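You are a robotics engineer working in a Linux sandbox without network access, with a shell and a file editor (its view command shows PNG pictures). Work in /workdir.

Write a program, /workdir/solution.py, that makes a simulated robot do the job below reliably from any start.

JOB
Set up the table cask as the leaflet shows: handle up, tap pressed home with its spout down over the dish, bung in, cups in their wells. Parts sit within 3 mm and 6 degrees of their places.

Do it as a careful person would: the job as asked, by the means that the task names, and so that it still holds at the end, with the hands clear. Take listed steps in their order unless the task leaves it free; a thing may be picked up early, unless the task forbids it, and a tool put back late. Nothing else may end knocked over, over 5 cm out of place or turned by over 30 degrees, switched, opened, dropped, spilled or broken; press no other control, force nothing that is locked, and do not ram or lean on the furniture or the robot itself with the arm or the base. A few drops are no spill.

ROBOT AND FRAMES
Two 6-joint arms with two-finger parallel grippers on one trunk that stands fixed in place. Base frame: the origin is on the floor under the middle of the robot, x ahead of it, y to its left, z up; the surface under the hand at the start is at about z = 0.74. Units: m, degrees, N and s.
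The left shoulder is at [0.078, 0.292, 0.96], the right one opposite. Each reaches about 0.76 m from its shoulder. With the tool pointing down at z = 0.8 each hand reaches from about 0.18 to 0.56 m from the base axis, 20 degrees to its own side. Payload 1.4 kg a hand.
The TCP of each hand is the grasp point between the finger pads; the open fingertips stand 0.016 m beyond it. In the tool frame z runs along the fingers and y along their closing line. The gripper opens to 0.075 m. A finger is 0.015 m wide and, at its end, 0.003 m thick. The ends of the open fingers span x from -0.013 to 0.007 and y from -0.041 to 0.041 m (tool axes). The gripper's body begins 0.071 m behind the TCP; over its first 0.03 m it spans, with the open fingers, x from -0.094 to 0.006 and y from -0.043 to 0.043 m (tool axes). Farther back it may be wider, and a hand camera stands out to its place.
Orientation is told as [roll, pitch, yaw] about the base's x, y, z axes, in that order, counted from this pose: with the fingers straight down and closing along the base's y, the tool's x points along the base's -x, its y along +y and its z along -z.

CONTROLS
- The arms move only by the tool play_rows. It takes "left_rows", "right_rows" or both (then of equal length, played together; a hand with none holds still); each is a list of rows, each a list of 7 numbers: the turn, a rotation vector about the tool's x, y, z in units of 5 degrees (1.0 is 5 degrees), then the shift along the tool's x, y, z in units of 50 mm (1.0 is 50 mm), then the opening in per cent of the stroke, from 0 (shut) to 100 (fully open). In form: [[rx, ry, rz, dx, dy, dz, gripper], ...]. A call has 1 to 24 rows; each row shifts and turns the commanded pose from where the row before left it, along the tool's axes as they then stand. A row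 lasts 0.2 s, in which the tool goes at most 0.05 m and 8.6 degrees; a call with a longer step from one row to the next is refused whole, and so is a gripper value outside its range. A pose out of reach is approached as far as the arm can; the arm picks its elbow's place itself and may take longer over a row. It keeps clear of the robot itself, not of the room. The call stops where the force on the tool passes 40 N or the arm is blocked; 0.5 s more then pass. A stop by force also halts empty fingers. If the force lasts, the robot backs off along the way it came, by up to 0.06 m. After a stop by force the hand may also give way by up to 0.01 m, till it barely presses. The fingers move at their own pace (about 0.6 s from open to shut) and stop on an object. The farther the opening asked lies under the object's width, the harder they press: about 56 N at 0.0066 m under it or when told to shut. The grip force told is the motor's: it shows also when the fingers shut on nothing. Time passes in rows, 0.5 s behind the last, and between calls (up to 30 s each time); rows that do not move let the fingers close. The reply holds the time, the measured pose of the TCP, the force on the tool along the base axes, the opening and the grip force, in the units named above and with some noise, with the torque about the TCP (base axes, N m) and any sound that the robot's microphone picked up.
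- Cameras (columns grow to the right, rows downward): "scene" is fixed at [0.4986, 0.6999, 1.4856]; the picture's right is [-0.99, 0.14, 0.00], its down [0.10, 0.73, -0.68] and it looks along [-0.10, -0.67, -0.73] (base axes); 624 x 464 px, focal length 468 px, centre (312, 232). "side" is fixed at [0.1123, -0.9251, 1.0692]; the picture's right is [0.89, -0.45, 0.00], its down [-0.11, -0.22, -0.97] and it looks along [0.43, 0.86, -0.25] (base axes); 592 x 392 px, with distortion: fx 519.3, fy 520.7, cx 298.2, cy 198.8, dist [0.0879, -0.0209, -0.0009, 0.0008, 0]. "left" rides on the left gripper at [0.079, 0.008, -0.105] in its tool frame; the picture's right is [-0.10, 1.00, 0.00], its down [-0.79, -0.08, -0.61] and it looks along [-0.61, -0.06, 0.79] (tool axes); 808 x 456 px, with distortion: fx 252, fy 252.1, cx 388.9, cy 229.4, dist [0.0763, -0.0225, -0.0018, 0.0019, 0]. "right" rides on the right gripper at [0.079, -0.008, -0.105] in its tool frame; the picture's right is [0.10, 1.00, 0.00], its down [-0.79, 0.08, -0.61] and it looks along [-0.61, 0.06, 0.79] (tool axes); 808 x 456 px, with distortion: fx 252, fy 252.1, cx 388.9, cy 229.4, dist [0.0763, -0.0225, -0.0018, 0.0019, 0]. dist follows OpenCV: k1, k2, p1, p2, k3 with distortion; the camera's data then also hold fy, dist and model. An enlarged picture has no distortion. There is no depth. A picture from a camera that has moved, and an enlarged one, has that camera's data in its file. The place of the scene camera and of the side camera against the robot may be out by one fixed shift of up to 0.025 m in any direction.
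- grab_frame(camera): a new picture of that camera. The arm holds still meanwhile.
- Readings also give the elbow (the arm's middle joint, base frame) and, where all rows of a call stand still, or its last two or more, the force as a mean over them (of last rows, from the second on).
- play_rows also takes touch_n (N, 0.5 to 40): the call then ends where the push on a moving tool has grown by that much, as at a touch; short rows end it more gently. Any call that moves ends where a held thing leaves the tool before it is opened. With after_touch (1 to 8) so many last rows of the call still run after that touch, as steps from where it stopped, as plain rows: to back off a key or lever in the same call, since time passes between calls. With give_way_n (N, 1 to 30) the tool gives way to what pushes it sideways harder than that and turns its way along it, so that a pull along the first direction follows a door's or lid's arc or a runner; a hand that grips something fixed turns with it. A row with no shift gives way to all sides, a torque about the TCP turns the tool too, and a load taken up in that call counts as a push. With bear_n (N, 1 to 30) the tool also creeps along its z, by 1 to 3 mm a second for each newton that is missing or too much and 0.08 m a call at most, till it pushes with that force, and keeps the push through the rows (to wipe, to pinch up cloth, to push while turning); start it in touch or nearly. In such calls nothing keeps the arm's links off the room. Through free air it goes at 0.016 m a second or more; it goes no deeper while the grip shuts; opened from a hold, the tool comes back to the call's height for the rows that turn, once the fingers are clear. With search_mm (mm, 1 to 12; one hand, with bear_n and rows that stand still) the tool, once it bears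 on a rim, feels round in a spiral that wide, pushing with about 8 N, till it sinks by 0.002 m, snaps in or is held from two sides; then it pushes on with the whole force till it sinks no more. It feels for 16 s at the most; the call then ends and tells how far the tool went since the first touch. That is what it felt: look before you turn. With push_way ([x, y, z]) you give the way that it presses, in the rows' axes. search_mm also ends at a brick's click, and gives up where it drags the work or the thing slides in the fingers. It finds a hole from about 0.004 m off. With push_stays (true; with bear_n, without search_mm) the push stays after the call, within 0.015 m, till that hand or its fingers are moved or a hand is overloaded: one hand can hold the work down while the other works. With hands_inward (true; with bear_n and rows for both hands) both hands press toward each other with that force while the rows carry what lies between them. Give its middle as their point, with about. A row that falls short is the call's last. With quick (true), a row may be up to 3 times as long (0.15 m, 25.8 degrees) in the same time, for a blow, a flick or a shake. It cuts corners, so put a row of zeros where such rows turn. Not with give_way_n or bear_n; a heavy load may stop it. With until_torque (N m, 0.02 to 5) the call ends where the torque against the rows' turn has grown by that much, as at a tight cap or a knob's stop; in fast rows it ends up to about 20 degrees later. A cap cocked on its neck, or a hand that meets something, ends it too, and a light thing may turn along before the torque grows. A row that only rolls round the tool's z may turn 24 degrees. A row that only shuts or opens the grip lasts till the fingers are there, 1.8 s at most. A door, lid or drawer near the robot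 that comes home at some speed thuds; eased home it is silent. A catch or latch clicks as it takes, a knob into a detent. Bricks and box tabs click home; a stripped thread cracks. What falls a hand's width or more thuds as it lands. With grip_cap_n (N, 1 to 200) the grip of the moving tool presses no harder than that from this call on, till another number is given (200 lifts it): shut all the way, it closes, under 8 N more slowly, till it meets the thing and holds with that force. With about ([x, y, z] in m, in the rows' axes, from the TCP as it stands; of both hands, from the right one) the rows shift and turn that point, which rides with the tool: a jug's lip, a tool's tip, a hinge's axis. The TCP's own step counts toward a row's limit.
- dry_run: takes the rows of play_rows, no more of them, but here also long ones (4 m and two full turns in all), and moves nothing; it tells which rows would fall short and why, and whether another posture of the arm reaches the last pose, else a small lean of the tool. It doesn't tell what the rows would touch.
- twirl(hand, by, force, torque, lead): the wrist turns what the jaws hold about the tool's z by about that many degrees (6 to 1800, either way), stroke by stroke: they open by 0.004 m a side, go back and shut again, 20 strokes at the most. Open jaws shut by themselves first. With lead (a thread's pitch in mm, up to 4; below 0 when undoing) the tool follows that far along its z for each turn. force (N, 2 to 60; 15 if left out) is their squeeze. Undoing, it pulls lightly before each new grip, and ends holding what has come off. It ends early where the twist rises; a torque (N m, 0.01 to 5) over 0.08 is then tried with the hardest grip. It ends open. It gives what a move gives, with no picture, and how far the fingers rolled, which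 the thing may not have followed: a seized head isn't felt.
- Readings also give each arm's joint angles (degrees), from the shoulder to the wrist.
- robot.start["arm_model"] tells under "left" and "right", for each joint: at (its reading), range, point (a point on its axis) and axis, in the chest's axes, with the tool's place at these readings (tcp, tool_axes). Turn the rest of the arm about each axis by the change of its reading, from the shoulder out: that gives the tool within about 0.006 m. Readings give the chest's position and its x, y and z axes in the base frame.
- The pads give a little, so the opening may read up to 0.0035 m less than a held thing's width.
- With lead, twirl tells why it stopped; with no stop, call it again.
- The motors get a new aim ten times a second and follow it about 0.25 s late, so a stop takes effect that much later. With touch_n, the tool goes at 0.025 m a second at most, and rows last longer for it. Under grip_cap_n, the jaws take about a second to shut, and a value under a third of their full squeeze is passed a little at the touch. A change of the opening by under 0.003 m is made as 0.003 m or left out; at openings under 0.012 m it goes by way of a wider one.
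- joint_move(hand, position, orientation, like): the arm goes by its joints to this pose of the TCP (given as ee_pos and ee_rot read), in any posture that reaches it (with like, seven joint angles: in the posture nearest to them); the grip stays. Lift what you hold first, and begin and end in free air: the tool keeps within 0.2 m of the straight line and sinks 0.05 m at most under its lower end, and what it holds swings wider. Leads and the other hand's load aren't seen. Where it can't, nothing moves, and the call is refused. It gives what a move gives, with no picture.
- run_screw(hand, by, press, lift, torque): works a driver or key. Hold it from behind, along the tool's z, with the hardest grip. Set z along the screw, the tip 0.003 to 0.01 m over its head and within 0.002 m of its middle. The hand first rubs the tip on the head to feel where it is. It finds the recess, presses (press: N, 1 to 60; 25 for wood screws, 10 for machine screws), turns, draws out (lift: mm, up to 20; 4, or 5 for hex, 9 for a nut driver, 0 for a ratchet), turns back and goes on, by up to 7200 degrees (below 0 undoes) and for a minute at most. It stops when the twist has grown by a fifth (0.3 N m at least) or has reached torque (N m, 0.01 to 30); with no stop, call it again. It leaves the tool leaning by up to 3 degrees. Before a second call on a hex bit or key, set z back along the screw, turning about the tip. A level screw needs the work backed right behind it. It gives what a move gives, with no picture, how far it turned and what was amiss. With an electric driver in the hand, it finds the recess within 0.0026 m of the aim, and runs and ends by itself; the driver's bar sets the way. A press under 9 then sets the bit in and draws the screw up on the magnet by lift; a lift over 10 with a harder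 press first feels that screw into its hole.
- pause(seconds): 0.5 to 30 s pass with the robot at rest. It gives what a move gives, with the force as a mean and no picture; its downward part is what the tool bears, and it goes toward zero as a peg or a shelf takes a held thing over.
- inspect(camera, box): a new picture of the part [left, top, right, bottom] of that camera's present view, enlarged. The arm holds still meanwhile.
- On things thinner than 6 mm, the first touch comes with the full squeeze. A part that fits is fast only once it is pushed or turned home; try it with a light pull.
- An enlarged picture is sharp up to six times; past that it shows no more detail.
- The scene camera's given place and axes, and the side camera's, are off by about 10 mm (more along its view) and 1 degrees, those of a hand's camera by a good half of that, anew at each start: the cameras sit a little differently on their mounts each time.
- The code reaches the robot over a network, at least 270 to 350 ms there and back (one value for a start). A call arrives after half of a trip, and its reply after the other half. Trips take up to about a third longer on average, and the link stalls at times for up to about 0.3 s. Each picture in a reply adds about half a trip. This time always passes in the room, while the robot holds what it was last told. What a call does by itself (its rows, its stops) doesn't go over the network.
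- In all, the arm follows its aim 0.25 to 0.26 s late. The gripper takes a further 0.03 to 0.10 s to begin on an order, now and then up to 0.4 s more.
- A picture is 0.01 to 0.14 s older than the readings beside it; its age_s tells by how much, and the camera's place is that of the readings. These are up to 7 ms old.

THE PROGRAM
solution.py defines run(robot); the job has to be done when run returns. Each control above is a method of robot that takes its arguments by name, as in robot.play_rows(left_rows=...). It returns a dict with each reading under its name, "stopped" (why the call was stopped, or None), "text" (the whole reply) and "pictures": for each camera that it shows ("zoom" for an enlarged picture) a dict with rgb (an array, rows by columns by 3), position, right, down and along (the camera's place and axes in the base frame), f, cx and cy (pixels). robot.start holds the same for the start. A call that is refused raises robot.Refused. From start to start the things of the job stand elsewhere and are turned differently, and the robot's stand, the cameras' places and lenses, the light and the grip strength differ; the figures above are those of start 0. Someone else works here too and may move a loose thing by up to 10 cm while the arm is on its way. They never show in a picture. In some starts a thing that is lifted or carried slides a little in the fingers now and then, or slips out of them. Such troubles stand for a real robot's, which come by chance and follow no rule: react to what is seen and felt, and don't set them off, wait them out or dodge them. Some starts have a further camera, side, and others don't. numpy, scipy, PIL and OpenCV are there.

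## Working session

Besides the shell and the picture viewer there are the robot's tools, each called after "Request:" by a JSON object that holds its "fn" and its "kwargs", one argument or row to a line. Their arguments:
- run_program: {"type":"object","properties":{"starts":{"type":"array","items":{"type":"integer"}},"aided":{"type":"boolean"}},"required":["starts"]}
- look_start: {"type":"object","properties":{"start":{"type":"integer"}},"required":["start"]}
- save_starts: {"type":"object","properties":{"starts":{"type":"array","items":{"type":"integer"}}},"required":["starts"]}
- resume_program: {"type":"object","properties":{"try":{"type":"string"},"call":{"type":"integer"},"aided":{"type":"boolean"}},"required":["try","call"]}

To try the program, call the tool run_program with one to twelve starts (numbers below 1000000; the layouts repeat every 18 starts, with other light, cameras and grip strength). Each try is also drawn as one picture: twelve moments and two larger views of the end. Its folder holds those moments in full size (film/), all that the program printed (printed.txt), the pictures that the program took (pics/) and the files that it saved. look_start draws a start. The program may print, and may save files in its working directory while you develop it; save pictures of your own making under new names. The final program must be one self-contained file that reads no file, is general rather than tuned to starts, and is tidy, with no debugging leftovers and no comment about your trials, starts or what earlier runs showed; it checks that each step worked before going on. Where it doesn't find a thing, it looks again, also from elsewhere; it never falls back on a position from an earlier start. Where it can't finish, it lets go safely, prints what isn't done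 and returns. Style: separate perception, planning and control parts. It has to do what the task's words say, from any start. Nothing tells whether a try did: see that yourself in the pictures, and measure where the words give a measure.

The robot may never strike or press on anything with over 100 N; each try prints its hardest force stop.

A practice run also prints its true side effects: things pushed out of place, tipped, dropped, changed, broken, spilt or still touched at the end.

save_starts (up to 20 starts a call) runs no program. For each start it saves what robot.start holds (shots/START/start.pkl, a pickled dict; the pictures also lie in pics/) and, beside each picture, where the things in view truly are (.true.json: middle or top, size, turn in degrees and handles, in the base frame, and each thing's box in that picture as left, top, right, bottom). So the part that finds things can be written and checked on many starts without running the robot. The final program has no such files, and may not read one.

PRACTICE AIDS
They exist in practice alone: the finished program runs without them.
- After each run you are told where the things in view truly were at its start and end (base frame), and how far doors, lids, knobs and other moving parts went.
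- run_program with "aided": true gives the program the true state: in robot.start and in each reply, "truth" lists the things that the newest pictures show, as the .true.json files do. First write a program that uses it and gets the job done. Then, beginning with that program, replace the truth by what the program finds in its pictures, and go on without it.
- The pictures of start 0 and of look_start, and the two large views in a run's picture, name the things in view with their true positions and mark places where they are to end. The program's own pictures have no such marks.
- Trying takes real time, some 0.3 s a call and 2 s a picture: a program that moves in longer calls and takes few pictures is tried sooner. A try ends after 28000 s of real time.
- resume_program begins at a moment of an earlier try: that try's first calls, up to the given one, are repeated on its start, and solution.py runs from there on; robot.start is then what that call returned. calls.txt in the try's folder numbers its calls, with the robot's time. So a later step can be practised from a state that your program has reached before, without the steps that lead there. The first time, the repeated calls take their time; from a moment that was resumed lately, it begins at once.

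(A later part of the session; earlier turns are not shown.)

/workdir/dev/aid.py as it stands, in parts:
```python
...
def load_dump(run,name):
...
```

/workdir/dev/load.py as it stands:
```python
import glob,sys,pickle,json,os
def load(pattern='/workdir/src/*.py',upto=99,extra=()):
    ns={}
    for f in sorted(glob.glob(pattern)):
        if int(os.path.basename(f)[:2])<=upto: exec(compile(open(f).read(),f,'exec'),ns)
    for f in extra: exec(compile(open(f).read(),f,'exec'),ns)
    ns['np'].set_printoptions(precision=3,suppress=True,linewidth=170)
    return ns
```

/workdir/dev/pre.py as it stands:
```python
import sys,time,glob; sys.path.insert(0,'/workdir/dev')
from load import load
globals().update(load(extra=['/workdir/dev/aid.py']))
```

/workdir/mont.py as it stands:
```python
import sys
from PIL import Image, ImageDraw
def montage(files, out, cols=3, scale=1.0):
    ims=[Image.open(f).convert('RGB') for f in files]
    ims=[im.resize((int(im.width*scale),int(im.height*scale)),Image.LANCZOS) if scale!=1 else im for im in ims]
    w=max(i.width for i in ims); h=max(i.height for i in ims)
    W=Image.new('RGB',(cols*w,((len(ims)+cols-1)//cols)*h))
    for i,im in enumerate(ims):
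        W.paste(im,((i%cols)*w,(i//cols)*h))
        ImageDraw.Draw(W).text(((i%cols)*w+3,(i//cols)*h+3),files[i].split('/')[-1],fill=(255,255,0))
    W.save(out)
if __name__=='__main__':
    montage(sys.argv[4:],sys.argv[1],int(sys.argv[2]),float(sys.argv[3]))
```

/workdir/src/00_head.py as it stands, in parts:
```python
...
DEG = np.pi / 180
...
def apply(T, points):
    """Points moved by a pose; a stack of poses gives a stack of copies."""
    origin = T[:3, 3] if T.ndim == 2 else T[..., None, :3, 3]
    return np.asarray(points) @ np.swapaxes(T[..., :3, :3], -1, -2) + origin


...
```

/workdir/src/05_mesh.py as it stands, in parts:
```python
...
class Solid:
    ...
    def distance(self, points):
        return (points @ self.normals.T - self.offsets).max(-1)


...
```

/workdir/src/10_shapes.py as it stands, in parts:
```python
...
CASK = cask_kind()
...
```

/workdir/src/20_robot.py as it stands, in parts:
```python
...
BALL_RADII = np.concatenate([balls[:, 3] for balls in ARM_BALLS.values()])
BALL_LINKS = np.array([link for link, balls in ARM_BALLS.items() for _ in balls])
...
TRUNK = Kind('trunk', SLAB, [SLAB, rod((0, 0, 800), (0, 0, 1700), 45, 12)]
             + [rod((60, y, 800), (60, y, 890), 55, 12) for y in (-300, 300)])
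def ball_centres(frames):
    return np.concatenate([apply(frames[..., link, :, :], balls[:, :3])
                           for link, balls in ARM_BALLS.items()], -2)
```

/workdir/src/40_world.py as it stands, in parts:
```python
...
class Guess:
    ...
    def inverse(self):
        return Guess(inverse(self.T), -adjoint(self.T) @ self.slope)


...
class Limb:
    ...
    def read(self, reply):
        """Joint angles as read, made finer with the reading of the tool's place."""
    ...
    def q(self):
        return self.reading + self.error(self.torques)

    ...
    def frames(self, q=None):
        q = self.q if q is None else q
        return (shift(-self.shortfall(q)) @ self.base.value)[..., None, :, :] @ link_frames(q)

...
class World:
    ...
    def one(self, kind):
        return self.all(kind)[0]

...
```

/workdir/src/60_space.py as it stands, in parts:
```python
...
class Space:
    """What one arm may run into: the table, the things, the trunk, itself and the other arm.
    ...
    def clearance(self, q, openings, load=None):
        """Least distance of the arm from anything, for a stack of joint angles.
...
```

```bash
cd /workdir && cp -r src /workdir/src_029 && cat dev/lg.sh; W=190 dev/lg.sh 029_start31 "FILL table\|FILL cask" | head -90
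```

```text
#!/bin/bash
# lg.sh RUN [from-pattern] : condensed log
grep -v "mark 0" /workdir/runs/$1/log.txt | sed 's/np.float64//g; s/array//g; s/; the commanded pose is now the measured one//; s/  */ /g' | awk -v p="${2:-.}" '$0~p{f=1} f' | cut -c1-${W:-190}
 225 512 FILL cask [0.607 0.007 0.863]
 225 512 plan ('right', 'T', (21.7), 24, ([ 4., -13., 157.]), ([-0.4, -0.6, -0.7])) 48s
 243 566 track cask main 0.96 ['scene', 'side', 'right'] [ 0.2 -0.3 -0.2 0.2 0.2 -6.7]
 243 566 picked 22.0 [ 1.2 -1.2 -0.6 -4.8 0.1 -5.3]
 243 566 plan ('right', 'T', (9.6), 24, ([ 3., -12., 156.]), ([-0.3, -0.6, -0.7])) 2s
 256 590 put down cask table [ 0.1 -0.3 0.7 -0.2 -0.1 -0.1]
 256 590 plan ('left', '', (4.0), 16, ([-0., 79., 86.]), ([ 0. , -0.2, -1. ])) 4s
 263 621 lag left [-0.6 -2.6 -0.9 3.9 0.7 -0.7] path [[76, -15, 100, 80, 0, 0], [-30, 13, 88, 82, -3, 14], [-58, 28, 87, 73, -1, 17], [-56, 34, 86, 68, -2, 19]] t: 621.3
 266 627 lag left [-0.6 -2.6 -0.9 3.9 0.5 -0.5] path [[-57, 32, 85, 73, -1, 18], [-56, 34, 86, 68, -2, 19]] t: 626.8
 269 632 lag left [-0.6 -2.6 -1. 3.9 0.4 -0.5] path [[-57, 32, 85, 72, -2, 18], [-56, 34, 86, 68, -2, 19]] t: 632.2
 271 636 TROUBLE the arm does not follow @ ['pick', 'grasp', 'travel']
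 271 636 FILL cask [0.607 0.007 0.863]
 271 636 plan ('left', '', (4.0), 16, ([-0., 79., 86.]), ([ 0. , -0.2, -1. ])) 2s
 273 641 lag left [-0.6 -2.5 -1. 3.9 0.3 -0.5] path [[-57, 32, 85, 73, -2, 18], [-56, 34, 86, 68, -2, 19]] t: 640.6
 276 646 lag left [-0.7 -2.5 -1. 3.9 0.2 -0.6] path [[-57, 32, 85, 72, -2, 18], [-56, 34, 86, 68, -2, 19]] t: 646.1
 279 652 lag left [-0.6 -2.5 -1. 3.9 0.2 -0.5] path [[-57, 32, 85, 72, -2, 18], [-56, 34, 86, 68, -2, 19]] t: 651.6
 281 655 TROUBLE the arm does not follow @ ['pick', 'grasp', 'travel']
 281 655 FILL cask [0.607 0.007 0.863]
 281 655 plan ('left', '', (4.0), 16, ([-0., 79., 86.]), ([ 0. , -0.2, -1. ])) 3s
 283 660 lag left [-0.6 -2.5 -1.1 3.9 0.2 -0.5] path [[-57, 32, 85, 72, -2, 18], [-56, 34, 86, 68, -2, 19]] t: 660.1
 286 666 lag left [-0.6 -2.4 -1.1 3.9 0.2 -0.6] path [[-57, 32, 85, 72, -2, 18], [-56, 34, 86, 68, -2, 19]] t: 665.5
 289 671 lag left [-0.6 -2.5 -1.1 3.9 0.2 -0.6] path [[-57, 32, 85, 72, -2, 18], [-56, 34, 86, 68, -2, 19]] t: 670.9
 291 674 TROUBLE the arm does not follow @ ['pick', 'grasp', 'travel']
 291 674 FILL cask [0.607 0.007 0.863]
 291 674 plan ('left', '', (4.0), 16, ([-0., 79., 86.]), ([ 0. , -0.2, -1. ])) 5s
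 293 679 lag left [-0.6 -2.4 -1.1 3.9 0.2 -0.4] path [[-57, 32, 85, 72, -2, 18], [-56, 34, 86, 68, -2, 19]] t: 679.3
 296 685 lag left [-0.5 -2.4 -1.1 3.9 0.2 -0.4] path [[-57, 32, 85, 72, -2, 18], [-56, 34, 86, 68, -2, 19]] t: 684.8
 299 690 lag left [-0.5 -2.5 -1.1 3.9 0.2 -0.4] path [[-57, 32, 85, 72, -2, 18], [-56, 34, 86, 68, -2, 19]] t: 690.2
 301 694 TROUBLE the arm does not follow @ ['pick', 'grasp', 'travel']
 301 694 FILL cask [0.607 0.007 0.863]
 301 694 plan ('left', '', (4.0), 16, ([-0., 79., 86.]), ([ 0. , -0.2, -1. ])) 5s
 303 699 lag left [-0.5 -2.4 -1.1 3.8 0.2 -0.4] path [[-57, 32, 85, 72, -2, 18], [-56, 34, 86, 68, -2, 19]] t: 698.7
 306 704 lag left [-0.5 -2.4 -1.1 3.9 0.2 -0.4] path [[-57, 32, 85, 72, -2, 18], [-56, 34, 86, 68, -2, 19]] t: 704.2
 309 710 lag left [-0.5 -2.5 -1.1 3.9 0.2 -0.5] path [[-57, 32, 85, 72, -2, 18], [-56, 34, 86, 68, -2, 19]] t: 709.6
 311 713 TROUBLE the arm does not follow @ ['pick', 'grasp', 'travel']
 311 713 FILL cask [0.607 0.007 0.863]
 311 713 plan ('left', '', (4.0), 16, ([-0., 79., 86.]), ([ 0. , -0.2, -1. ])) 5s
 313 718 lag left [-0.4 -2.4 -1.1 3.8 0.2 -0.4] path [[-57, 32, 85, 72, -2, 18], [-56, 34, 86, 68, -2, 19]] t: 717.9
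 316 723 lag left [-0.4 -2.4 -1.3 3.9 0.2 -0.3] path [[-57, 32, 85, 72, -2, 18], [-56, 34, 86, 68, -2, 19]] t: 723.4
 319 729 lag left [-0.3 -2.4 -1.2 3.9 0.2 -0.3] path [[-57, 32, 85, 72, -2, 18], [-56, 34, 86, 68, -2, 19]] t: 728.8
 321 732 TROUBLE the arm does not follow @ ['pick', 'grasp', 'travel']
 321 732 FILL cask [0.607 0.007 0.863]
 321 732 plan ('left', '', (4.0), 16, ([-0., 79., 86.]), ([ 0. , -0.2, -1. ])) 5s
 323 737 lag left [-0.4 -2.3 -1.3 3.9 0.2 -0.3] path [[-57, 32, 85, 73, -2, 18], [-56, 34, 86, 68, -2, 19]] t: 737.2
 326 743 lag left [-0.4 -2.4 -1.3 3.9 0.1 -0.3] path [[-57, 32, 85, 72, -2, 19], [-56, 34, 86, 68, -2, 19]] t: 742.6
 329 748 lag left [-0.3 -2.3 -1.3 3.9 0.2 -0.2] path [[-57, 32, 85, 72, -2, 19], [-56, 34, 86, 68, -2, 19]] t: 748.1
 331 751 TROUBLE the arm does not follow @ ['pick', 'grasp', 'travel']
 331 751 FILL cask [0.607 0.007 0.863]
 331 751 plan ('left', '', (4.0), 16, ([-0., 79., 86.]), ([ 0. , -0.2, -1. ])) 4s
 333 756 lag left [-0.3 -2.3 -1.3 3.9 0.1 -0.3] path [[-57, 32, 85, 72, -2, 19], [-56, 34, 86, 68, -2, 19]] t: 756.2
 336 762 lag left [-0.3 -2.3 -1.3 3.9 0.1 -0.2] path [[-57, 32, 85, 72, -2, 19], [-56, 34, 86, 68, -2, 19]] t: 761.7
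 339 767 lag left [-0.3 -2.3 -1.4 4. 0.1 -0.2] path [[-57, 32, 85, 73, -2, 19], [-56, 34, 86, 68, -2, 19]] t: 767.1
 341 770 TROUBLE the arm does not follow @ ['pick', 'grasp', 'travel']
 341 770 FILL cask [0.607 0.007 0.863]
 341 770 plan ('left', '', (4.0), 16, ([-0., 79., 86.]), ([ 0. , -0.2, -1. ])) 1s
 343 775 lag left [-0.2 -2.2 -1.4 4. 0.1 -0.2] path [[-57, 32, 85, 73, -2, 19], [-56, 34, 86, 68, -2, 19]] t: 774.9
 346 780 lag left [-0.3 -2.3 -1.4 4. 0.1 -0.2] path [[-57, 32, 85, 72, -2, 19], [-56, 34, 86, 68, -2, 19]] t: 780.4
 349 786 lag left [-0.2 -2.3 -1.4 4. 0.1 -0.2] path [[-57, 32, 85, 72, -2, 19], [-56, 34, 86, 68, -2, 19]] t: 785.8
 351 789 TROUBLE the arm does not follow @ ['pick', 'grasp', 'travel']
 351 789 FILL cask [0.607 0.007 0.863]
 351 789 plan ('left', '', (4.0), 16, ([-0., 79., 86.]), ([ 0. , -0.2, -1. ])) 1s
 353 794 lag left [-0.2 -2.3 -1.4 3.9 0.1 -0.2] path [[-57, 32, 85, 73, -2, 19], [-56, 34, 86, 68, -2, 19]] t: 793.8
 356 799 lag left [-0.2 -2.2 -1.4 3.9 0.1 -0.2] path [[-57, 32, 85, 72, -2, 19], [-56, 34, 86, 68, -2, 19]] t: 799.2
 359 805 lag left [-0.2 -2.3 -1.4 3.9 0.1 -0.1] path [[-57, 32, 85, 72, -2, 19], [-56, 34, 86, 68, -2, 19]] t: 804.6
 361 808 TROUBLE the arm does not follow @ ['pick', 'grasp', 'travel']
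 361 808 FILL cask [0.607 0.007 0.863]
 361 808 plan ('left', '', (4.0), 16, ([-0., 79., 86.]), ([ 0. , -0.2, -1. ])) 2s
 363 813 lag left [-0.2 -2.2 -1.4 3.9 0.1 -0.1] path [[-57, 32, 85, 72, -2, 19], [-56, 34, 86, 68, -2, 19]] t: 812.7
 366 818 lag left [-0.1 -2.2 -1.5 3.9 0.1 -0.1] path [[-56, 32, 85, 72, -2, 19], [-56, 34, 86, 68, -2, 19]] t: 818.1
 369 824 lag left [-0.2 -2.2 -1.5 3.9 0.1 -0.2] path [[-57, 32, 85, 72, -2, 19], [-56, 34, 86, 68, -2, 19]] t: 823.6
 371 827 TROUBLE the arm does not follow @ ['pick', 'grasp', 'travel']
 371 827 FILL cask [0.607 0.007 0.863]
 371 827 plan ('left', '', (4.0), 16, ([-0., 79., 86.]), ([ 0. , -0.2, -1. ])) 1s
 373 832 lag left [-0.2 -2.2 -1.5 3.9 0.1 -0.1] path [[-57, 32, 85, 73, -2, 19], [-56, 34, 86, 68, -2, 19]] t: 831.5
 376 837 lag left [-0.2 -2.2 -1.4 3.9 0. -0.2] path [[-57, 32, 85, 72, -2, 19], [-56, 34, 86, 68, -2, 19]] t: 837.0
 379 842 lag left [-0.2 -2.2 -1.4 3.9 0.1 -0.1] path [[-57, 32, 85, 72, -2, 19], [-56, 34, 86, 68, -2, 19]] t: 842.4
 381 846 TROUBLE the arm does not follow @ ['pick', 'grasp', 'travel']
 381 846 FILL cask [0.607 0.007 0.863]
 381 846 plan ('left', '', (4.0), 16, ([-0., 79., 86.]), ([ 0. , -0.2, -1. ])) 4s
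 383 850 lag left [-0.1 -2.2 -1.5 3.9 0.1 -0.1] path [[-57, 32, 85, 72, -2, 19], [-56, 34, 86, 68, -2, 19]] t: 850.5
 386 856 lag left [-0.1 -2.2 -1.5 3.9 0.1 -0.1] path [[-57, 32, 85, 72, -2, 19], [-56, 34, 86, 68, -2, 19]] t: 856.0
 389 861 lag left [-0.1 -2.2 -1.5 3.9 0.1 -0.1] path [[-57, 32, 85, 72, -2, 19], [-56, 34, 86, 68, -2, 19]] t: 861.4
 391 865 TROUBLE the arm does not follow @ ['pick', 'grasp', 'travel']
 391 865 FILL cask [0.607 0.007 0.863]
 391 865 plan ('left', '', (4.0), 16, ([-0., 79., 86.]), ([ 0. , -0.2, -1. ])) 1s
 393 869 lag left [-0.2 -2.2 -1.5 3.8 0.1 -0.1] path [[-57, 32, 85, 72, -2, 19], [-56, 34, 86, 68, -2, 19]] t: 869.2
 396 875 lag left [-0.1 -2.2 -1.5 3.9 0.1 -0.1] path [[-57, 32, 85, 72, -2, 19], [-56, 34, 86, 68, -2, 19]] t: 874.7
 399 880 lag left [-0.1 -2.2 -1.5 3.9 0.1 -0.1] path [[-57, 32, 85, 72, -2, 19], [-56, 34, 86, 68, -2, 19]] t: 880.1
 401 884 TROUBLE the arm does not follow @ ['pick', 'grasp', 'travel']
 401 884 FILL cup [0.558 0.109 0.752]awk: warning: escape sequence `\|' treated as plain `|'
```

```bash
cd /workdir && W=170 dev/lg.sh 029_start30 "FILL" | head -130
```

```text
 63 97 FILL saddle [0.594 0.083 0.764]
 63 97 plan ('left', 'T', (15.4), 12, ([-4., -0., 36.]), ([ 0.3, 0. , -1. ])) 27s
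 80 171 picked 11.2 [ 1.1 -0.4 -1.1 0.4 0.2 0.2]
 80 171 plan ('left', 'T', (12.7), 13, ([-6., -0., 37.]), ([ 0.3, -0. , -1. ])) 3s
 81 177 STOPPED play_rows row 9 (left hand): the held thing left the tool
 82 178 TROUBLE stopped in row 9 (left hand): the held thing left the tool @ ['travel', 'follow', 'play']
 88 180 identify scene saddle [ 0.449 -0.556] -> None
 89 180 identify scene saddle [ 0.449 -0.611] -> None
 90 180 identify scene saddle [ 0.654 -0.555] -> None
 91 180 identify side saddle [0.169 0.182] -> None
 93 180 TRUTH cask saddle [0.52 0.241 0.764] off [-86. -92. -25.]
 93 180 TRUTH cask saddle [0.606 0.333 0.789] off [-0. -0. 0.]
 94 180 TRUTH cask saddle [0.52 0.241 0.764] off [-86. -92. -25.]
 94 180 TRUTH cask saddle [0.606 0.333 0.789] off [-0. -0. 0.]
 94 180 identify side saddle [ 0.309 -0.499] -> None
 95 180 identify side saddle [ 0.17 -0.044] -> None
 96 180 identify left saddle [0.553 0.337] -> None
 99 180 identify left saddle [0.529 0.245] -> ('saddle', ([0.521, 0.241, 0.763]), 20, ([-0.2, 0.9, 0.3]))
 99 180 FILL saddle [0.595 0.082 0.764]
 99 180 plan None 1s
 99 180 TROUBLE no way to bring the saddle @ ['attempt', 'fill', 'bring']
 99 180 FILL saddle [0.595 0.082 0.764]
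 99 180 plan None 1s
 99 180 TROUBLE no way to bring the saddle @ ['attempt', 'fill', 'bring']
 99 180 FILL saddle [0.595 0.082 0.764]
 99 180 plan None 0s
 99 180 TROUBLE no way to bring the saddle @ ['attempt', 'fill', 'bring']
 99 180 FILL saddle [0.595 0.082 0.764]
 99 180 plan None 1s
 99 180 TROUBLE no way to bring the saddle @ ['attempt', 'fill', 'bring']
 99 180 FILL saddle [0.512 0.092 0.764]
 99 180 plan None 1s
 99 180 TROUBLE no way to bring the saddle @ ['attempt', 'fill', 'bring']
 99 180 FILL saddle [0.512 0.092 0.764]
 99 180 plan None 1s
 99 180 TROUBLE no way to bring the saddle @ ['attempt', 'fill', 'bring']
 99 180 FILL saddle [0.512 0.092 0.764]
 99 180 plan None 2s
 99 180 TROUBLE no way to bring the saddle @ ['attempt', 'fill', 'bring']
 99 180 FILL saddle [0.512 0.092 0.764]
 99 180 plan None 2s
 99 180 TROUBLE no way to bring the saddle @ ['attempt', 'fill', 'bring']
 99 180 FILL dish [0.446 0.101 0.753]
 99 180 plan ('left', '', (7.0), 48, ([-6., -0., 26.]), ([ 0.6, -0. , -0.8])) 4s
 113 267 picked 46.9 [ 0.8 0.4 -1.4 0.2 0.3 -0.1]
 113 267 plan ('left', '', (3.8), 49, ([-8., 0., 26.]), ([ 0.6, -0. , -0.8])) 1s
 123 287 line_up J2 1 rocks 0.47 seen 0.39
 128 298 track dish main 0.79 ['side', 'left'] [-0.3 0.5 -0.3 0.3 0.6 0. ]
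 128 298 pushed [ 0.3 0.1 2.2 0.4 0.5 -0.2] 
 132 306 pushed [ 0.3 1.2 2.4 0.3 -0.3 -0.4] 
 137 314 => 0.5 mm 0.1 deg [-0.1 0.7 0.4 -0.1 -0.1 71.7]
 137 314 FILL cup [0.58 0.182 0.753]
 137 314 plan ('left', '', (3.5), 43, ([-3., -4., 40.]), ([ 0.4, 0.6, -0.7])) 4s
 151 340 picked 41.3 [-1.1 0.3 1.7 0.4 -2.3 -0. ]
 151 340 plan ('left', '', (1.7), 43, ([-2., -2., 39.]), ([ 0.4, 0.6, -0.7])) 4s
 163 374 line_up J2 4 rocks 0.66 seen 0.34
 169 385 pushed [-0.4 -0.5 1.1 0. -0.4 -0.1] 
 174 392 => 0.2 mm 0.5 deg [ 0. 0.4 0.1 -0.1 -0.5 35.9]
 174 392 FILL cup [ 0.557 -0.012 0.753]
 174 392 plan ('right', '', (4.1), 43, ([-5., -0., 39.]), ([ 0.8, 0.1, -0.6])) 1s
 191 429 picked 40.9 [-1.7 0.1 0. -0.3 -0.2 1.3]
 191 429 plan ('right', '', (1.8), 43, ([-4., -0., 40.]), ([ 0.8, 0.1, -0.6])) 2s
 205 470 line_up J2 5 rocks 0.48 seen 2.36
 209 477 line_up J2 1 rocks 0.38 seen 0.47
 215 488 pushed [-0.6 -0.4 1.1 -0. 0.5 0. ] 
 220 496 => 0.3 mm 0.3 deg [ 0.4 -0.2 0.2 0.3 -0.1 114.1]
 220 496 FILL cup [0.491 0.193 0.753]
 220 496 plan ('left', '', (4.2), 43, ([-3., -4., 39.]), ([ 0.5, 0.7, -0.6])) 8s
 242 560 picked 40.9 [-3.5 -0.2 -0.1 -0.1 1.3 0.6]
 242 560 plan ('left', '', (1.8), 43, ([-1., -2., 42.]), ([ 0.5, 0.6, -0.6])) 2s
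 254 583 track saddle main 0 ['scene', 'side', 'left'] [0. 0. 0. 0. 0. 0.]
 254 583 TROUBLE the saddle is not where it was @ ['enter', 'check_grip', 'see']
 265 594 identify scene saddle [ 0.451 -0.555] -> None
 266 594 identify scene saddle [ 0.451 -0.617] -> None
 267 594 identify scene saddle [ 0.655 -0.552] -> None
 268 594 identify side saddle [ 0.174 -0.264] -> None
 269 594 identify side saddle [ 0.175 -0.345] -> None
 271 594 TRUTH cask saddle [0.52 0.242 0.768] off [-89. -91. -21.]
 271 594 TRUTH cask saddle [0.606 0.333 0.789] off [-2. 0. 0.]
 272 594 TRUTH cask saddle [0.52 0.242 0.768] off [-89. -91. -21.]
 272 594 TRUTH cask saddle [0.606 0.333 0.789] off [-2. 0. 0.]
 273 594 TRUTH cask saddle [0.52 0.242 0.768] off [-89. -91. -21.]
 273 594 TRUTH cask saddle [0.606 0.333 0.789] off [-2. 0. 0.]
 273 594 identify side saddle [ 0.435 -0.581] -> None
 275 594 TRUTH cask saddle [0.52 0.242 0.768] off [-89. -91. -21.]
 275 594 TRUTH cask saddle [0.606 0.333 0.789] off [-2. 0. 0.]
 276 594 TRUTH cask saddle [0.52 0.242 0.768] off [-89. -91. -21.]
 276 594 TRUTH cask saddle [0.606 0.333 0.789] off [-2. 0. 0.]
 276 594 identify left saddle [ 0.709 -0.64 ] -> None
 278 594 TRUTH cask saddle [0.52 0.242 0.768] off [-89. -91. -21.]
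 278 594 TRUTH cask saddle [0.606 0.333 0.789] off [-2. 0. 0.]
 279 594 TRUTH cask saddle [0.52 0.242 0.768] off [-89. -91. -21.]
 279 594 TRUTH cask saddle [0.606 0.333 0.789] off [-2. 0. 0.]
 279 594 identify left saddle [ 0.689 -0.579] -> None
 280 594 identify right saddle [ 0.49 -0.598] -> None
 281 594 identify right saddle [ 0.212 -0.593] -> None
 282 594 identify right saddle [ 0.659 -0.525] -> None
 291 651 identify right saddle [0.538 0.258] -> ('saddle', ([0.523, 0.242, 0.768]), -156, ([ 0.1, -1. , 0.1]))
 294 670 FILL cup [0.492 0.193 0.753]
 294 670 plan ('left', '', (1.8), 43, ([-2., -2., 42.]), ([ 0.5, 0.6, -0.6])) 3s
 303 684 line_up J2 1 rocks 0.60 seen 0.75
 312 698 track cup main 0.88 ['scene', 'side', 'left'] [-4.3 -7.4 2.1 -9.5 5.8 -0. ]
 315 698 track saddle main 0.91 ['scene', 'side', 'left'] [-1.6 -5. 1.3 -4.5 -1.3 3.5]
 315 698 pushed [ 2.7 11.9 23.9 -3.7 4.8 -1.4] 
 323 712 track saddle main 0.91 ['scene', 'side', 'left'] [-13.3 1.6 7.7 1.5 15.1 -1.1]
 323 712 TROUBLE the cup has slid in the fingers @ ['run', 'enter', 'check_grip']
 329 724 FILL cup [0.492 0.193 0.753]
 329 724 plan ('left', '', (2.0), 43, ([-1., -2., 40.]), ([ 0.5, 0.7, -0.4])) 2s
 336 732 track saddle main 0.92 ['scene', 'side', 'left'] [ 1.3 3.8 0.2 4.2 -1.1 -1.9]
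 341 754 TRUTH cask saddle [0.515 0.246 0.769] off [-14. 5. 1.]
 346 754 track saddle main 0.92 ['scene', 'side', 'left'] [ 21.2 -1.7 -6.5 -1.7 -21.8 1.4]
 346 754 line_up J2 3 rocks 0.18 seen 0.06
 352 771 TRUTH cask saddle [0.518 0.244 0.77 ] off [ 1. -2. 1.]
 354 771 pushed [ 7.6 9.2 23.1 0.5 -0.6 -0.1] 
 368 827 line_up J2 10 rocks 1.28 seen 0.63
 377 842 pushed [ 6.4 7.5 22.8 0.3 -0.2 -0.5] 
 382 862 TRUTH cask saddle [0.51 0.25 0.768] off [-10. 7. -2.]
 387 862 track saddle main 0.92 ['scene', 'side', 'left'] [ 4.5 2.6 -11.2 1.5 -9.7 -3.7]
 387 862 TROUBLE the cup has slid in the fingers @ ['run', 'enter', 'check_grip']
 391 874 TRUTH cask saddle [0.511 0.25 0.765] off [-0. -1. -3.]
 393 874 FILL cup [0.49 0.194 0.753]
 393 874 plan None 442s
 393 874 TROUBLE no way to bring the cup @ ['attempt', 'fill', 'bring']
 397 907 FILL cup [0.49 0.194 0.753]
 397 907 plan None 463s
 397 907 TROUBLE no way to bring the cup @ ['attempt', 'fill', 'bring']
 401 940 FILL cup [0.49 0.194 0.753]
 401 940 plan None 402s
 401 940 TROUBLE no way to bring the cup @ ['attempt', 'fill', 'bring']
 405 974 FILL cup [ 0.467 -0. 0.753]
```

```bash
cd /workdir && ls runs/029_start30 | tr '\n' ' '; ls runs/029_start30/pics | sed -n 1,400p | grep png | awk 'NR>=40 && NR<=75' | tr '\n' ' '; echo; ls runs/029_start31/pics | grep png | tr '\n' ' ' | cut -c1-2500; ls runs/029_start31/film
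```

```text
calls.txt film film.png log.txt pics printed.txt solution.py v0060s_scene.jpg v0061s_side.jpg v0062s_left.jpg v0063s_right.jpg v0254_left.jpg v0254_scene.jpg v0254_side.jpg v0445_left.jpg v0445_scene.jpg v0445_side.jpg w0063.pkl w0063s.pkl w0082t.pkl w0099.pkl w0099t.pkl w0137.pkl w0174.pkl w0220.pkl w0254t.pkl w0294.pkl w0323t.pkl w0329.pkl w0387t.pkl w0393.pkl w0393t.pkl w0397.pkl w0397t.pkl w0401.pkl w0401t.pkl w0405.pkl w0405t.pkl w0409.pkl w0409t.pkl w0413.pkl w0413t.pkl w0417.pkl w0417t.pkl w0445t.pkl 048_zoom.png 050_zoom.png 051_zoom.png 052_zoom.png 054_zoom.png 055_zoom.png 056_zoom.png 057_zoom.png 059_zoom.png 060_zoom.png 061_zoom.png 062_zoom.png 064_zoom.png 065_zoom.png 066_zoom.png 067_zoom.png 072_zoom.png 073_zoom.png 074_zoom.png 075_zoom.png 076_zoom.png 078_zoom.png 079_zoom.png 080_zoom.png 088_zoom.png 089_zoom.png 090_zoom.png 092_zoom.png 098_zoom.png 099_zoom.png 100_zoom.png 105_zoom.png 106_zoom.png 107_zoom.png 108_zoom.png 109_zoom.png 
000_left.png 000_right.png 000_scene.png 000_side.png 001_zoom.png 003_zoom.png 005_zoom.png 006_zoom.png 007_zoom.png 008_zoom.png 010_zoom.png 011_zoom.png 012_zoom.png 014_zoom.png 015_zoom.png 017_zoom.png 018_zoom.png 019_zoom.png 020_zoom.png 021_zoom.png 023_zoom.png 024_zoom.png 025_zoom.png 027_zoom.png 028_zoom.png 029_zoom.png 030_zoom.png 032_zoom.png 033_zoom.png 034_zoom.png 035_zoom.png 037_zoom.png 038_zoom.png 039_zoom.png 040_zoom.png 042_zoom.png 043_zoom.png 044_zoom.png 045_zoom.png 047_zoom.png 048_zoom.png 049_zoom.png 050_zoom.png 052_zoom.png 053_zoom.png 054_zoom.png 055_zoom.png 056_zoom.png 057_zoom.png 062_zoom.png 063_zoom.png 064_zoom.png 065_zoom.png 066_zoom.png 068_zoom.png 069_zoom.png 070_zoom.png 078_zoom.png 079_zoom.png 080_zoom.png 082_zoom.png 091_zoom.png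 092_zoom.png 093_zoom.png 097_zoom.png 098_zoom.png 099_zoom.png 102_zoom.png 103_zoom.png 105_zoom.png 109_zoom.png 110_zoom.png 111_zoom.png 113_zoom.png 119_zoom.png 120_zoom.png 121_zoom.png 125_zoom.png 126_zoom.png 127_zoom.png 143_zoom.png 144_zoom.png 147_zoom.png 148_zoom.png 149_zoom.png 155_zoom.png 156_zoom.png 159_zoom.png 160_zoom.png 164_zoom.png 165_zoom.png 166_zoom.png 168_zoom.png 174_zoom.png 175_zoom.png 176_zoom.png 178_zoom.png 179_zoom.png 180_zoom.png 190_zoom.png 191_zoom.png 192_zoom.png 199_zoom.png 200_zoom.png 201_zoom.png 203_zoom.png 204_zoom.png 205_zoom.png 211_zoom.png 212_zoom.png 213_zoom.png 216_zoom.png 217_zoom.png 218_zoom.png 222_zoom.png 223_zoom.png 224_zoom.png 226_zoom.png 234_zoom.png 235_zoom.png 236_zoom.png 239_zoom.png 240_zoom.png 241_zoom.png 248_zoom.png 249_zoom.png 250_zoom.png 254_zoom.png 255_zoom.png 256_zoom.png 260_zoom.png 261_zoom.png 262_zoom.png 270_zoom.png 271_zoom.png 272_zoom.png 274_zoom.png 279_zoom.png 280_zoom.png 281_zoom.png 285_zoom.png 286_zoom.png 287_zoom.png 293_zoom.png 294_zoom.png 295_zoom.png 602_zoom.png 603_zoom.png 604_zoom.png 605_zoom.png 606_zoom.png 607_zoom.png 608_zoom.png 609_zoom.png 610_zoom.png 611_zoom.png 612_zoom.png 613_zoom.png 614_zoom.png 619_zoom.png 620_zoom.png 621_zoom.png 622_zoom.png 629_zoom.png 630_zoom.png 631_zoom.png 633_zoom.png 640_zoom.png 641_zoom.png 642_zoom.png 644_zoom.png 645_zoom.png 646_zoom.png 650_zoom.png 651_zoom.png 652_zoom.png 656_zoom.png 657_zoom.png 661_zoom.png 662_zoom.png 663_zoom.png 666_zoom.png 667_zoom.png 668_zoom.png 670_zoom.png 675_zoom.png 676_zoom.png 677_zoom.png 680_zoom.png 681_zoom.png 682_zoom.png 686_zoom.png 68
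00_0s.png
01_36s.png
02_71s.png
03_190s.png
04_274s.png
05_387s.png
06_541s.png
07_751s.png
08_976s.png
09_1209s.png
10_1417s.png
11_1622s.png
```

View /workdir/runs/029_start31/film.png

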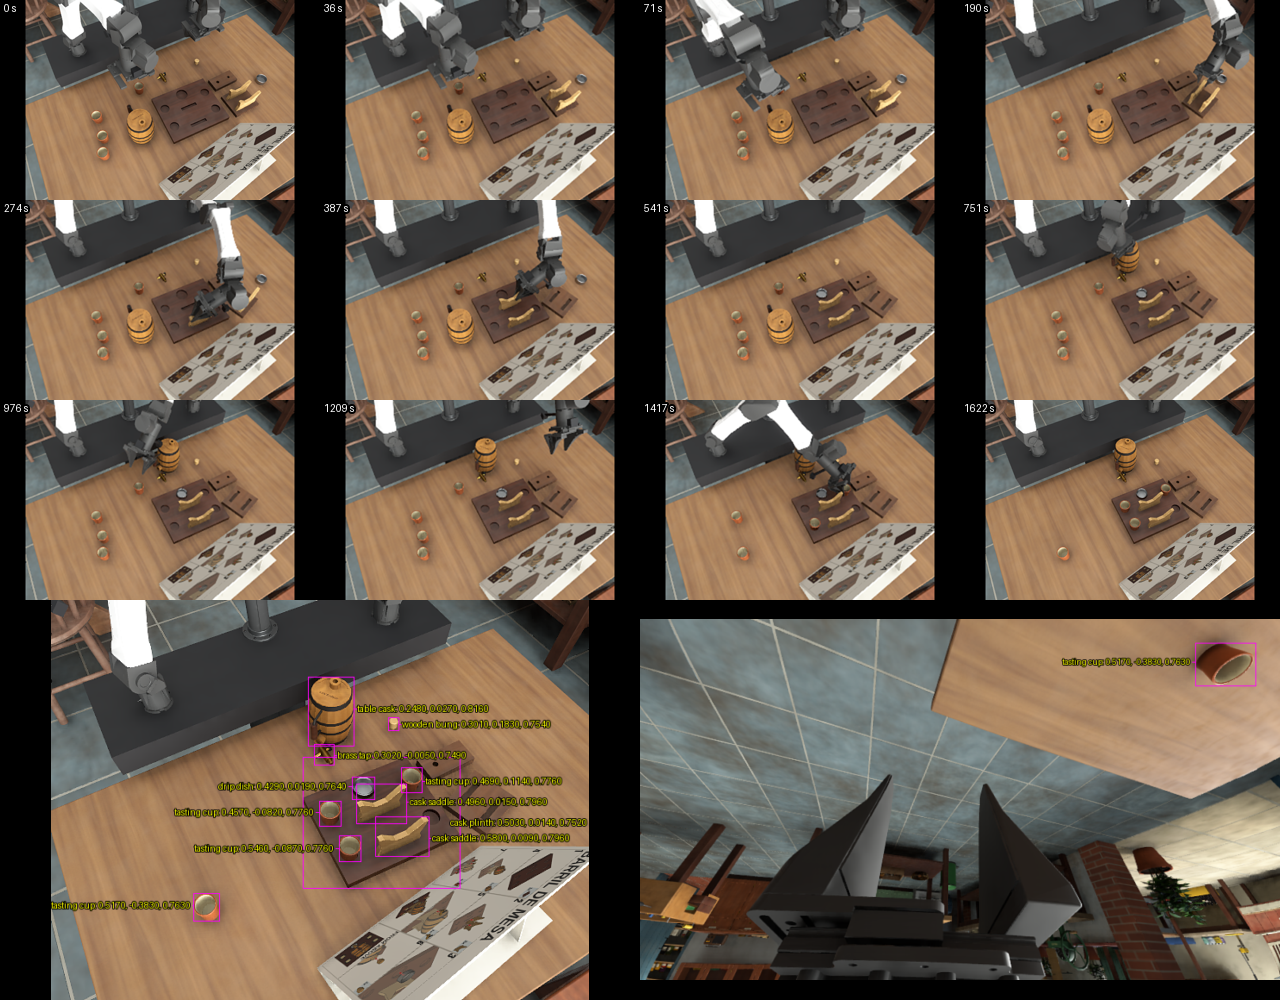

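```bash
cd /workdir && sed -n 258,275p runs/029_start31/calls.txt | cut -c1-260; python mont.py /tmp/m.png 2 1 runs/029_start31/film/07_751s.png runs/029_start31/film/08_976s.png; cat > dev/t1.py <<'E'
exec(open('/workdir/dev/pre.py').read())
np.set_printoptions(precision=3,suppress=True,linewidth=170)
w,d=load_dump('029_start31','w0271t')
l=w.limbs[0]; print(l.q/DEG, l.aim/DEG, l.reading/DEG); print(l.T); print(w.one(CASK).T)
fr=l.frames(); b=ball_centres(fr)
for name,solids,T in (('trunk',TRUNK.solids,np.eye(4)),('cask',CASK.solids,w.one(CASK).T)):
    dist=np.min([s.distance(apply(inverse(T),b)) for s in solids],0)-BALL_RADII
    k=np.argsort(dist)[:4]; print(name,dist[k],BALL_LINKS[k],b[k])
print(Space(w,l).clearance(l.q[None],l.opening))
E
OMP_NUM_THREADS=1 python dev/t1.py; sed -n 80,170p src/60_space.py; W=200 dev/lg.sh 029_start31 " 401 " | grep -v "mark\|lag" | cut -c1-150 | head -70
```

```text
258 604.3 s play_rows
259 607.1 s play_rows
260 608.8 s play_rows
261 613.6 s play_rows
262 618.5 s play_rows
263 621.3 s play_rows
264 623.6 s pause
265 624.7 s joint_move
266 626.8 s play_rows
267 629.1 s pause
268 630.1 s joint_move
269 632.2 s play_rows
270 634.5 s pause
271 635.6 s joint_move
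272 638.6 s play_rows
273 640.6 s play_rows
274 643.0 s pause
275 644.1 s joint_move
[-57.18   31.839  85.133  72.465  -1.872  18.278] [-57.03   30.675  85.03   70.374  -3.284  17.231] [-57.049  30.998  85.182  70.583  -3.326  17.208]
[[-0.245  0.968 -0.049  0.261]
 [ 0.955  0.25   0.159  0.043]
 [ 0.167 -0.008 -0.986  0.898]
 [ 0.     0.     0.     1.   ]]
[[-0.968  0.251  0.003  0.248]
 [-0.251 -0.968 -0.002  0.125]
 [ 0.002 -0.003  1.     0.741]
 [ 0.     0.     0.     1.   ]]
trunk [0.022 0.069 0.106 0.109] [1 1 1 6] [[0.08  0.288 0.96 ]
 [0.092 0.269 0.997]
 [0.104 0.249 1.034]
 [0.23  0.018 0.971]]
cask [0.088 0.088 0.088 0.088] [6 6 6 6] [[0.302 0.037 0.971]
 [0.279 0.031 0.971]
 [0.254 0.024 0.971]
 [0.23  0.018 0.971]]
[0.018]
            apart = cdist(centres, points) - radii - BALL_RADII[j] - ARM_ROOM
            gaps[k] = np.minimum(gaps[k], apart.min(1))
        return gaps

    def clearance(self, q, openings, load=None):
        """Least distance of the arm from anything, for a stack of joint angles.

        load are the points, in the tool's frame, of what the hand carries.
        """
        if len(q) > BATCH:
            halves = zip(np.array_split(q, 2), np.array_split(np.broadcast_to(openings, len(q)), 2))
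            return np.concatenate([self.clearance(*half, load) for half in halves])
        frames = self.limb.frames(q)
        gaps = [hand_gap(self.gap, frames[:, 6], openings)]
        for link in (2, 3, 4):
            balls = ARM_BALLS[link]
            gaps.append(self.gap(frames[:, link], balls[:, :3], balls[:, 3] + ARM_ROOM))
        centres = ball_centres(frames)
        hand, upper = BALL_LINKS == 6, BALL_LINKS < 3
        apart = norm(centres[:, hand, None] - centres[:, None, upper])
        gaps.append(4 * (apart - BALL_RADII[hand, None] - BALL_RADII[upper]).min((1, 2)))
        if load is not None:
            gaps.append(self.gap(frames[:, 6], load))
        return np.min(gaps, 0)


JOINT_REACH = np.array([0.5, 0.5, 0.4, 0.25, 0.2, 0.14])


def joint_distance(a, b):
    """About how far the hand's farthest point goes between two sets of joint angles."""
    return norm((a - b) * JOINT_REACH)


def route(space, start, goal, opening, load, rng, steady=False):
    """Joint angles that lead from start to goal well clear of everything, or None.

    With steady, the hand keeps its load from tilting more than the ends of the way call for.
    """
    ends = np.array([start, goal])
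    end_gaps = space.clearance(ends, opening, load)
    ups = unit(np.linspace(*space.limb.frames(ends)[:, 6, 2, :3], 9))

    def free(q):
        near_ends = (end_gaps - 2 * MM + 0.12 * joint_distance(q[:, None], ends)).min(1)
        tilts = angle_between(space.limb.frames(q)[:, None, 6, 2, :3], ups).min(1)
        return (space.clearance(q, opening, load) > np.minimum(near_ends, room)) & (steady * tilts < sway * DEG)

    def open_between(a, b):
        return free(np.linspace(a, b, 3 + int(joint_distance(a, b) / (14 * MM)))[1:-1]).all()

    for count, noise, room, sway in ((60, 0.5, TRAVEL_ROOM, 9), (150, 1, 20 * MM, 11), (400, 1.5, 12 * MM, 16),
                                     (400, 1.5, 12 * MM, 30), (400, 2, 9 * MM, 60)):
        share = np.clip(rng.uniform(-0.5, 1.5, (count, 1)), 0, 1)
        size = rng.uniform(0.1, 1, (count, 1))
        q = start + share * (goal - start) + size * noise * rng.normal(size=(count, 6)) * 15 * DEG
        tools = space.limb.frames(q)[:, 6]
        inward = unit(space.limb.root[:3, 3] - tools[:, :3, 3]) * [1, 1, 0]
        tools[:, :3, 3] += size * (0.2 * Z + inward * rng.uniform(0, 0.15, (count, 1)))
        if steady:
            R = tools[:, :3, :3]
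            R[:] = swing(np.einsum('nij,nj->ni', R, ups[0] + share * (ups[-1] - ups[0])), Z) @ R
        q = space.limb.solve(tools)
        q = q[space.limb.margin(q) > 0]
        nodes = np.r_[ends, q[free(q)]]
        lengths = joint_distance(nodes[:, None], nodes) + 0.03
        lengths *= 1 + noise * lengths
        checked = set()
        while len(checked) < 2 * count:
            before = dijkstra(lengths, indices=1, return_predecessors=True)[1]
            if before[0] < 0:
                break
            chain = [0]
            while chain[-1] != 1:
                chain.append(before[chain[-1]])
            for a, b in zip(chain, chain[1:]):
                if (a, b) not in checked:
                    checked.add((a, b))
                    if not open_between(nodes[a], nodes[b]):
                        lengths[a, b] = lengths[b, a] = np.inf
                        break
            else:
                return nodes[chain]
    return None
 401 884 TROUBLE the arm does not follow @ ['pick', 'grasp', 'travel']
 401 884 FILL cup [0.558 0.109 0.752]
 401 884 plan ('left', '', (3.6), 43, ([-5., -0., 40.]), ([ 0.7, 0.1, -0.7])) 4s
 412 913 TROUBLE the arm does not follow @ ['pick', 'grasp', 'travel']
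 412 913 FILL cup [0.558 0.109 0.752]
 412 913 plan ('left', '', (3.6), 43, ([-5., -0., 40.]), ([ 0.7, 0.1, -0.7])) 3s
 422 935 TROUBLE the arm does not follow @ ['pick', 'grasp', 'travel']
 422 935 FILL cup [0.558 0.109 0.752]
 422 935 plan ('left', '', (3.6), 43, ([-5., -0., 40.]), ([ 0.7, 0.1, -0.7])) 4s
 432 958 TROUBLE the arm does not follow @ ['pick', 'grasp', 'travel']
 432 958 FILL cup [0.558 0.109 0.752]
 432 958 plan ('left', '', (3.6), 43, ([-5., -0., 40.]), ([ 0.7, 0.1, -0.7])) 7s
 442 980 TROUBLE the arm does not follow @ ['pick', 'grasp', 'travel']
 442 980 FILL cup [0.558 0.109 0.752]
 442 980 plan ('left', '', (3.6), 43, ([-5., -0., 40.]), ([ 0.7, 0.1, -0.7])) 3s
 452 1002 TROUBLE the arm does not follow @ ['pick', 'grasp', 'travel']
 452 1002 FILL cup [0.558 0.109 0.752]
 452 1002 plan ('left', '', (3.6), 43, ([-5., -0., 40.]), ([ 0.7, 0.1, -0.7])) 4s
 462 1024 TROUBLE the arm does not follow @ ['pick', 'grasp', 'travel']
 462 1024 FILL cup [0.558 0.109 0.752]
 462 1024 plan ('left', '', (3.6), 43, ([-5., -0., 40.]), ([ 0.7, 0.1, -0.7])) 11s
 472 1046 TROUBLE the arm does not follow @ ['pick', 'grasp', 'travel']
 472 1046 FILL cup [0.558 0.109 0.752]
 472 1046 plan ('left', '', (3.6), 43, ([-5., -0., 40.]), ([ 0.7, 0.1, -0.7])) 5s
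 482 1069 TROUBLE the arm does not follow @ ['pick', 'grasp', 'travel']
 482 1069 FILL cup [0.558 0.109 0.752]
 482 1069 plan ('left', '', (3.6), 43, ([-5., -0., 40.]), ([ 0.7, 0.1, -0.7])) 3s
 492 1091 TROUBLE the arm does not follow @ ['pick', 'grasp', 'travel']
 492 1091 FILL cup [0.558 0.109 0.752]
 492 1091 plan ('left', '', (3.6), 43, ([-5., -0., 40.]), ([ 0.7, 0.1, -0.7])) 5s
 502 1113 TROUBLE the arm does not follow @ ['pick', 'grasp', 'travel']
 502 1113 FILL cup [0.558 0.109 0.752]
 502 1113 plan ('left', '', (3.6), 43, ([-5., -0., 40.]), ([ 0.7, 0.1, -0.7])) 3s
 512 1135 TROUBLE the arm does not follow @ ['pick', 'grasp', 'travel']
 512 1135 FILL cup [0.558 0.109 0.752]
 512 1135 plan ('left', '', (3.6), 43, ([-5., -0., 40.]), ([ 0.7, 0.1, -0.7])) 3s
 522 1157 TROUBLE the arm does not follow @ ['pick', 'grasp', 'travel']
 522 1157 FILL cup [0.558 0.109 0.752]
 522 1157 plan ('left', '', (3.6), 43, ([-5., -0., 40.]), ([ 0.7, 0.1, -0.7])) 3s
 532 1179 TROUBLE the arm does not follow @ ['pick', 'grasp', 'travel']
 532 1179 FILL cup [0.558 0.109 0.752]
 532 1179 plan ('left', '', (3.6), 43, ([-5., -0., 40.]), ([ 0.7, 0.1, -0.7])) 3s
 542 1201 TROUBLE the arm does not follow @ ['pick', 'grasp', 'travel']
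 542 1201 FILL cup [ 0.545 -0.087 0.752]
 542 1201 plan ('right', '', (4.0), 43, ([ 4., -1., 40.]), ([-0.6, 0.2, -0.8])) 4s
 549 1228 TRUTH table cask [0.248 0.027 0.816] off [ 1. -80. -1.]
 554 1228 track cask main 0 ['scene', 'side', 'right'] [ 0. -0. -0. 0. 0. 0.]
 554 1228 missed? opening 59.0 [-13.5 0.4 -48.7 0.1 0.4 0.2]
 554 1228 TROUBLE the cask is not where it was @ ['pick', 'grasp', 'see']
 560 1228 TRUTH table cask [0.248 0.027 0.816] off [ 1. -2. -2.]
 561 1228 identify scene cask [0.226 0.061] -> ('cask', ([0.247, 0.029, 0.817]), -146, ([ 0., -0., 1.]))
 569 1254 find_handle [ 0.3 -0.3 -0.2 -0. -0.1 -0.1]
 569 1254 FILL cup [ 0.544 -0.087 0.752]
 569 1254 plan ('right', '', (4.0), 43, ([ 4., -1., 40.]), ([-0.6, 0.2, -0.8])) 3s
 588 1304 picked 41.8 [-0.2 0.1 0.5 -0.8 0. 0.4]
 588 1304 plan ('right', '', (1.8), 44, ([ 4., -1., 40.]), ([-0.6, 0.2, -0.8])) 1s
 598 1327 line_up J2 2 rocks 0.70 seen 0.52
 603 1338 pushed [ 0.4 -0.5 0.6 -0.2 -0. -0.1] 
 608 1345 => 0.4 mm 0.2 deg [ 0. -0.5 0.3 0. 0.2 -36.1]
 608 1345 FILL cup [0.468 0.115 0.753]
 608 1345 plan ('right', '', (4.2), 43, ([ 4., 3., 39.]), ([-0.7, -0.5, -0.6])) 4s
 622 1372 picked 42.0 [ 1.3 0.1 -0.9 -0.4 0.6 0.4]
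 622 1372 plan ('right', '', (1.9), 44, ([ 5., 3., 38.]), ([-0.6, -0.5, -0.6])) 2s
 633 1401 line_up J2 2 rocks 0.62 seen 0.62
 640 1414 pushed [ 0.3 0.7 0.9 -0.5 0.1 0. ] 
 645 1421 => 0.3 mm 0.5 deg [ 0.4 -0.4 0.1 -0.2 0.5 -90. ]
 645 1421 FILL cup [ 0.455 -0.081 0.753]
 645 1421 plan ('right', '', (3.6), 43, ([-4., -3., 42.]), ([ 0.2, 0.2, -1. ])) 5s
 660 1450 picked 42.0 [-1.5 0. 0.4 -0.9 -0.4 0.2]
 660 1450 plan ('right', '', (1.8), 44, ([-2., -2., 42.]), ([ 0.2, 0.2, -0.9])) 6s
```

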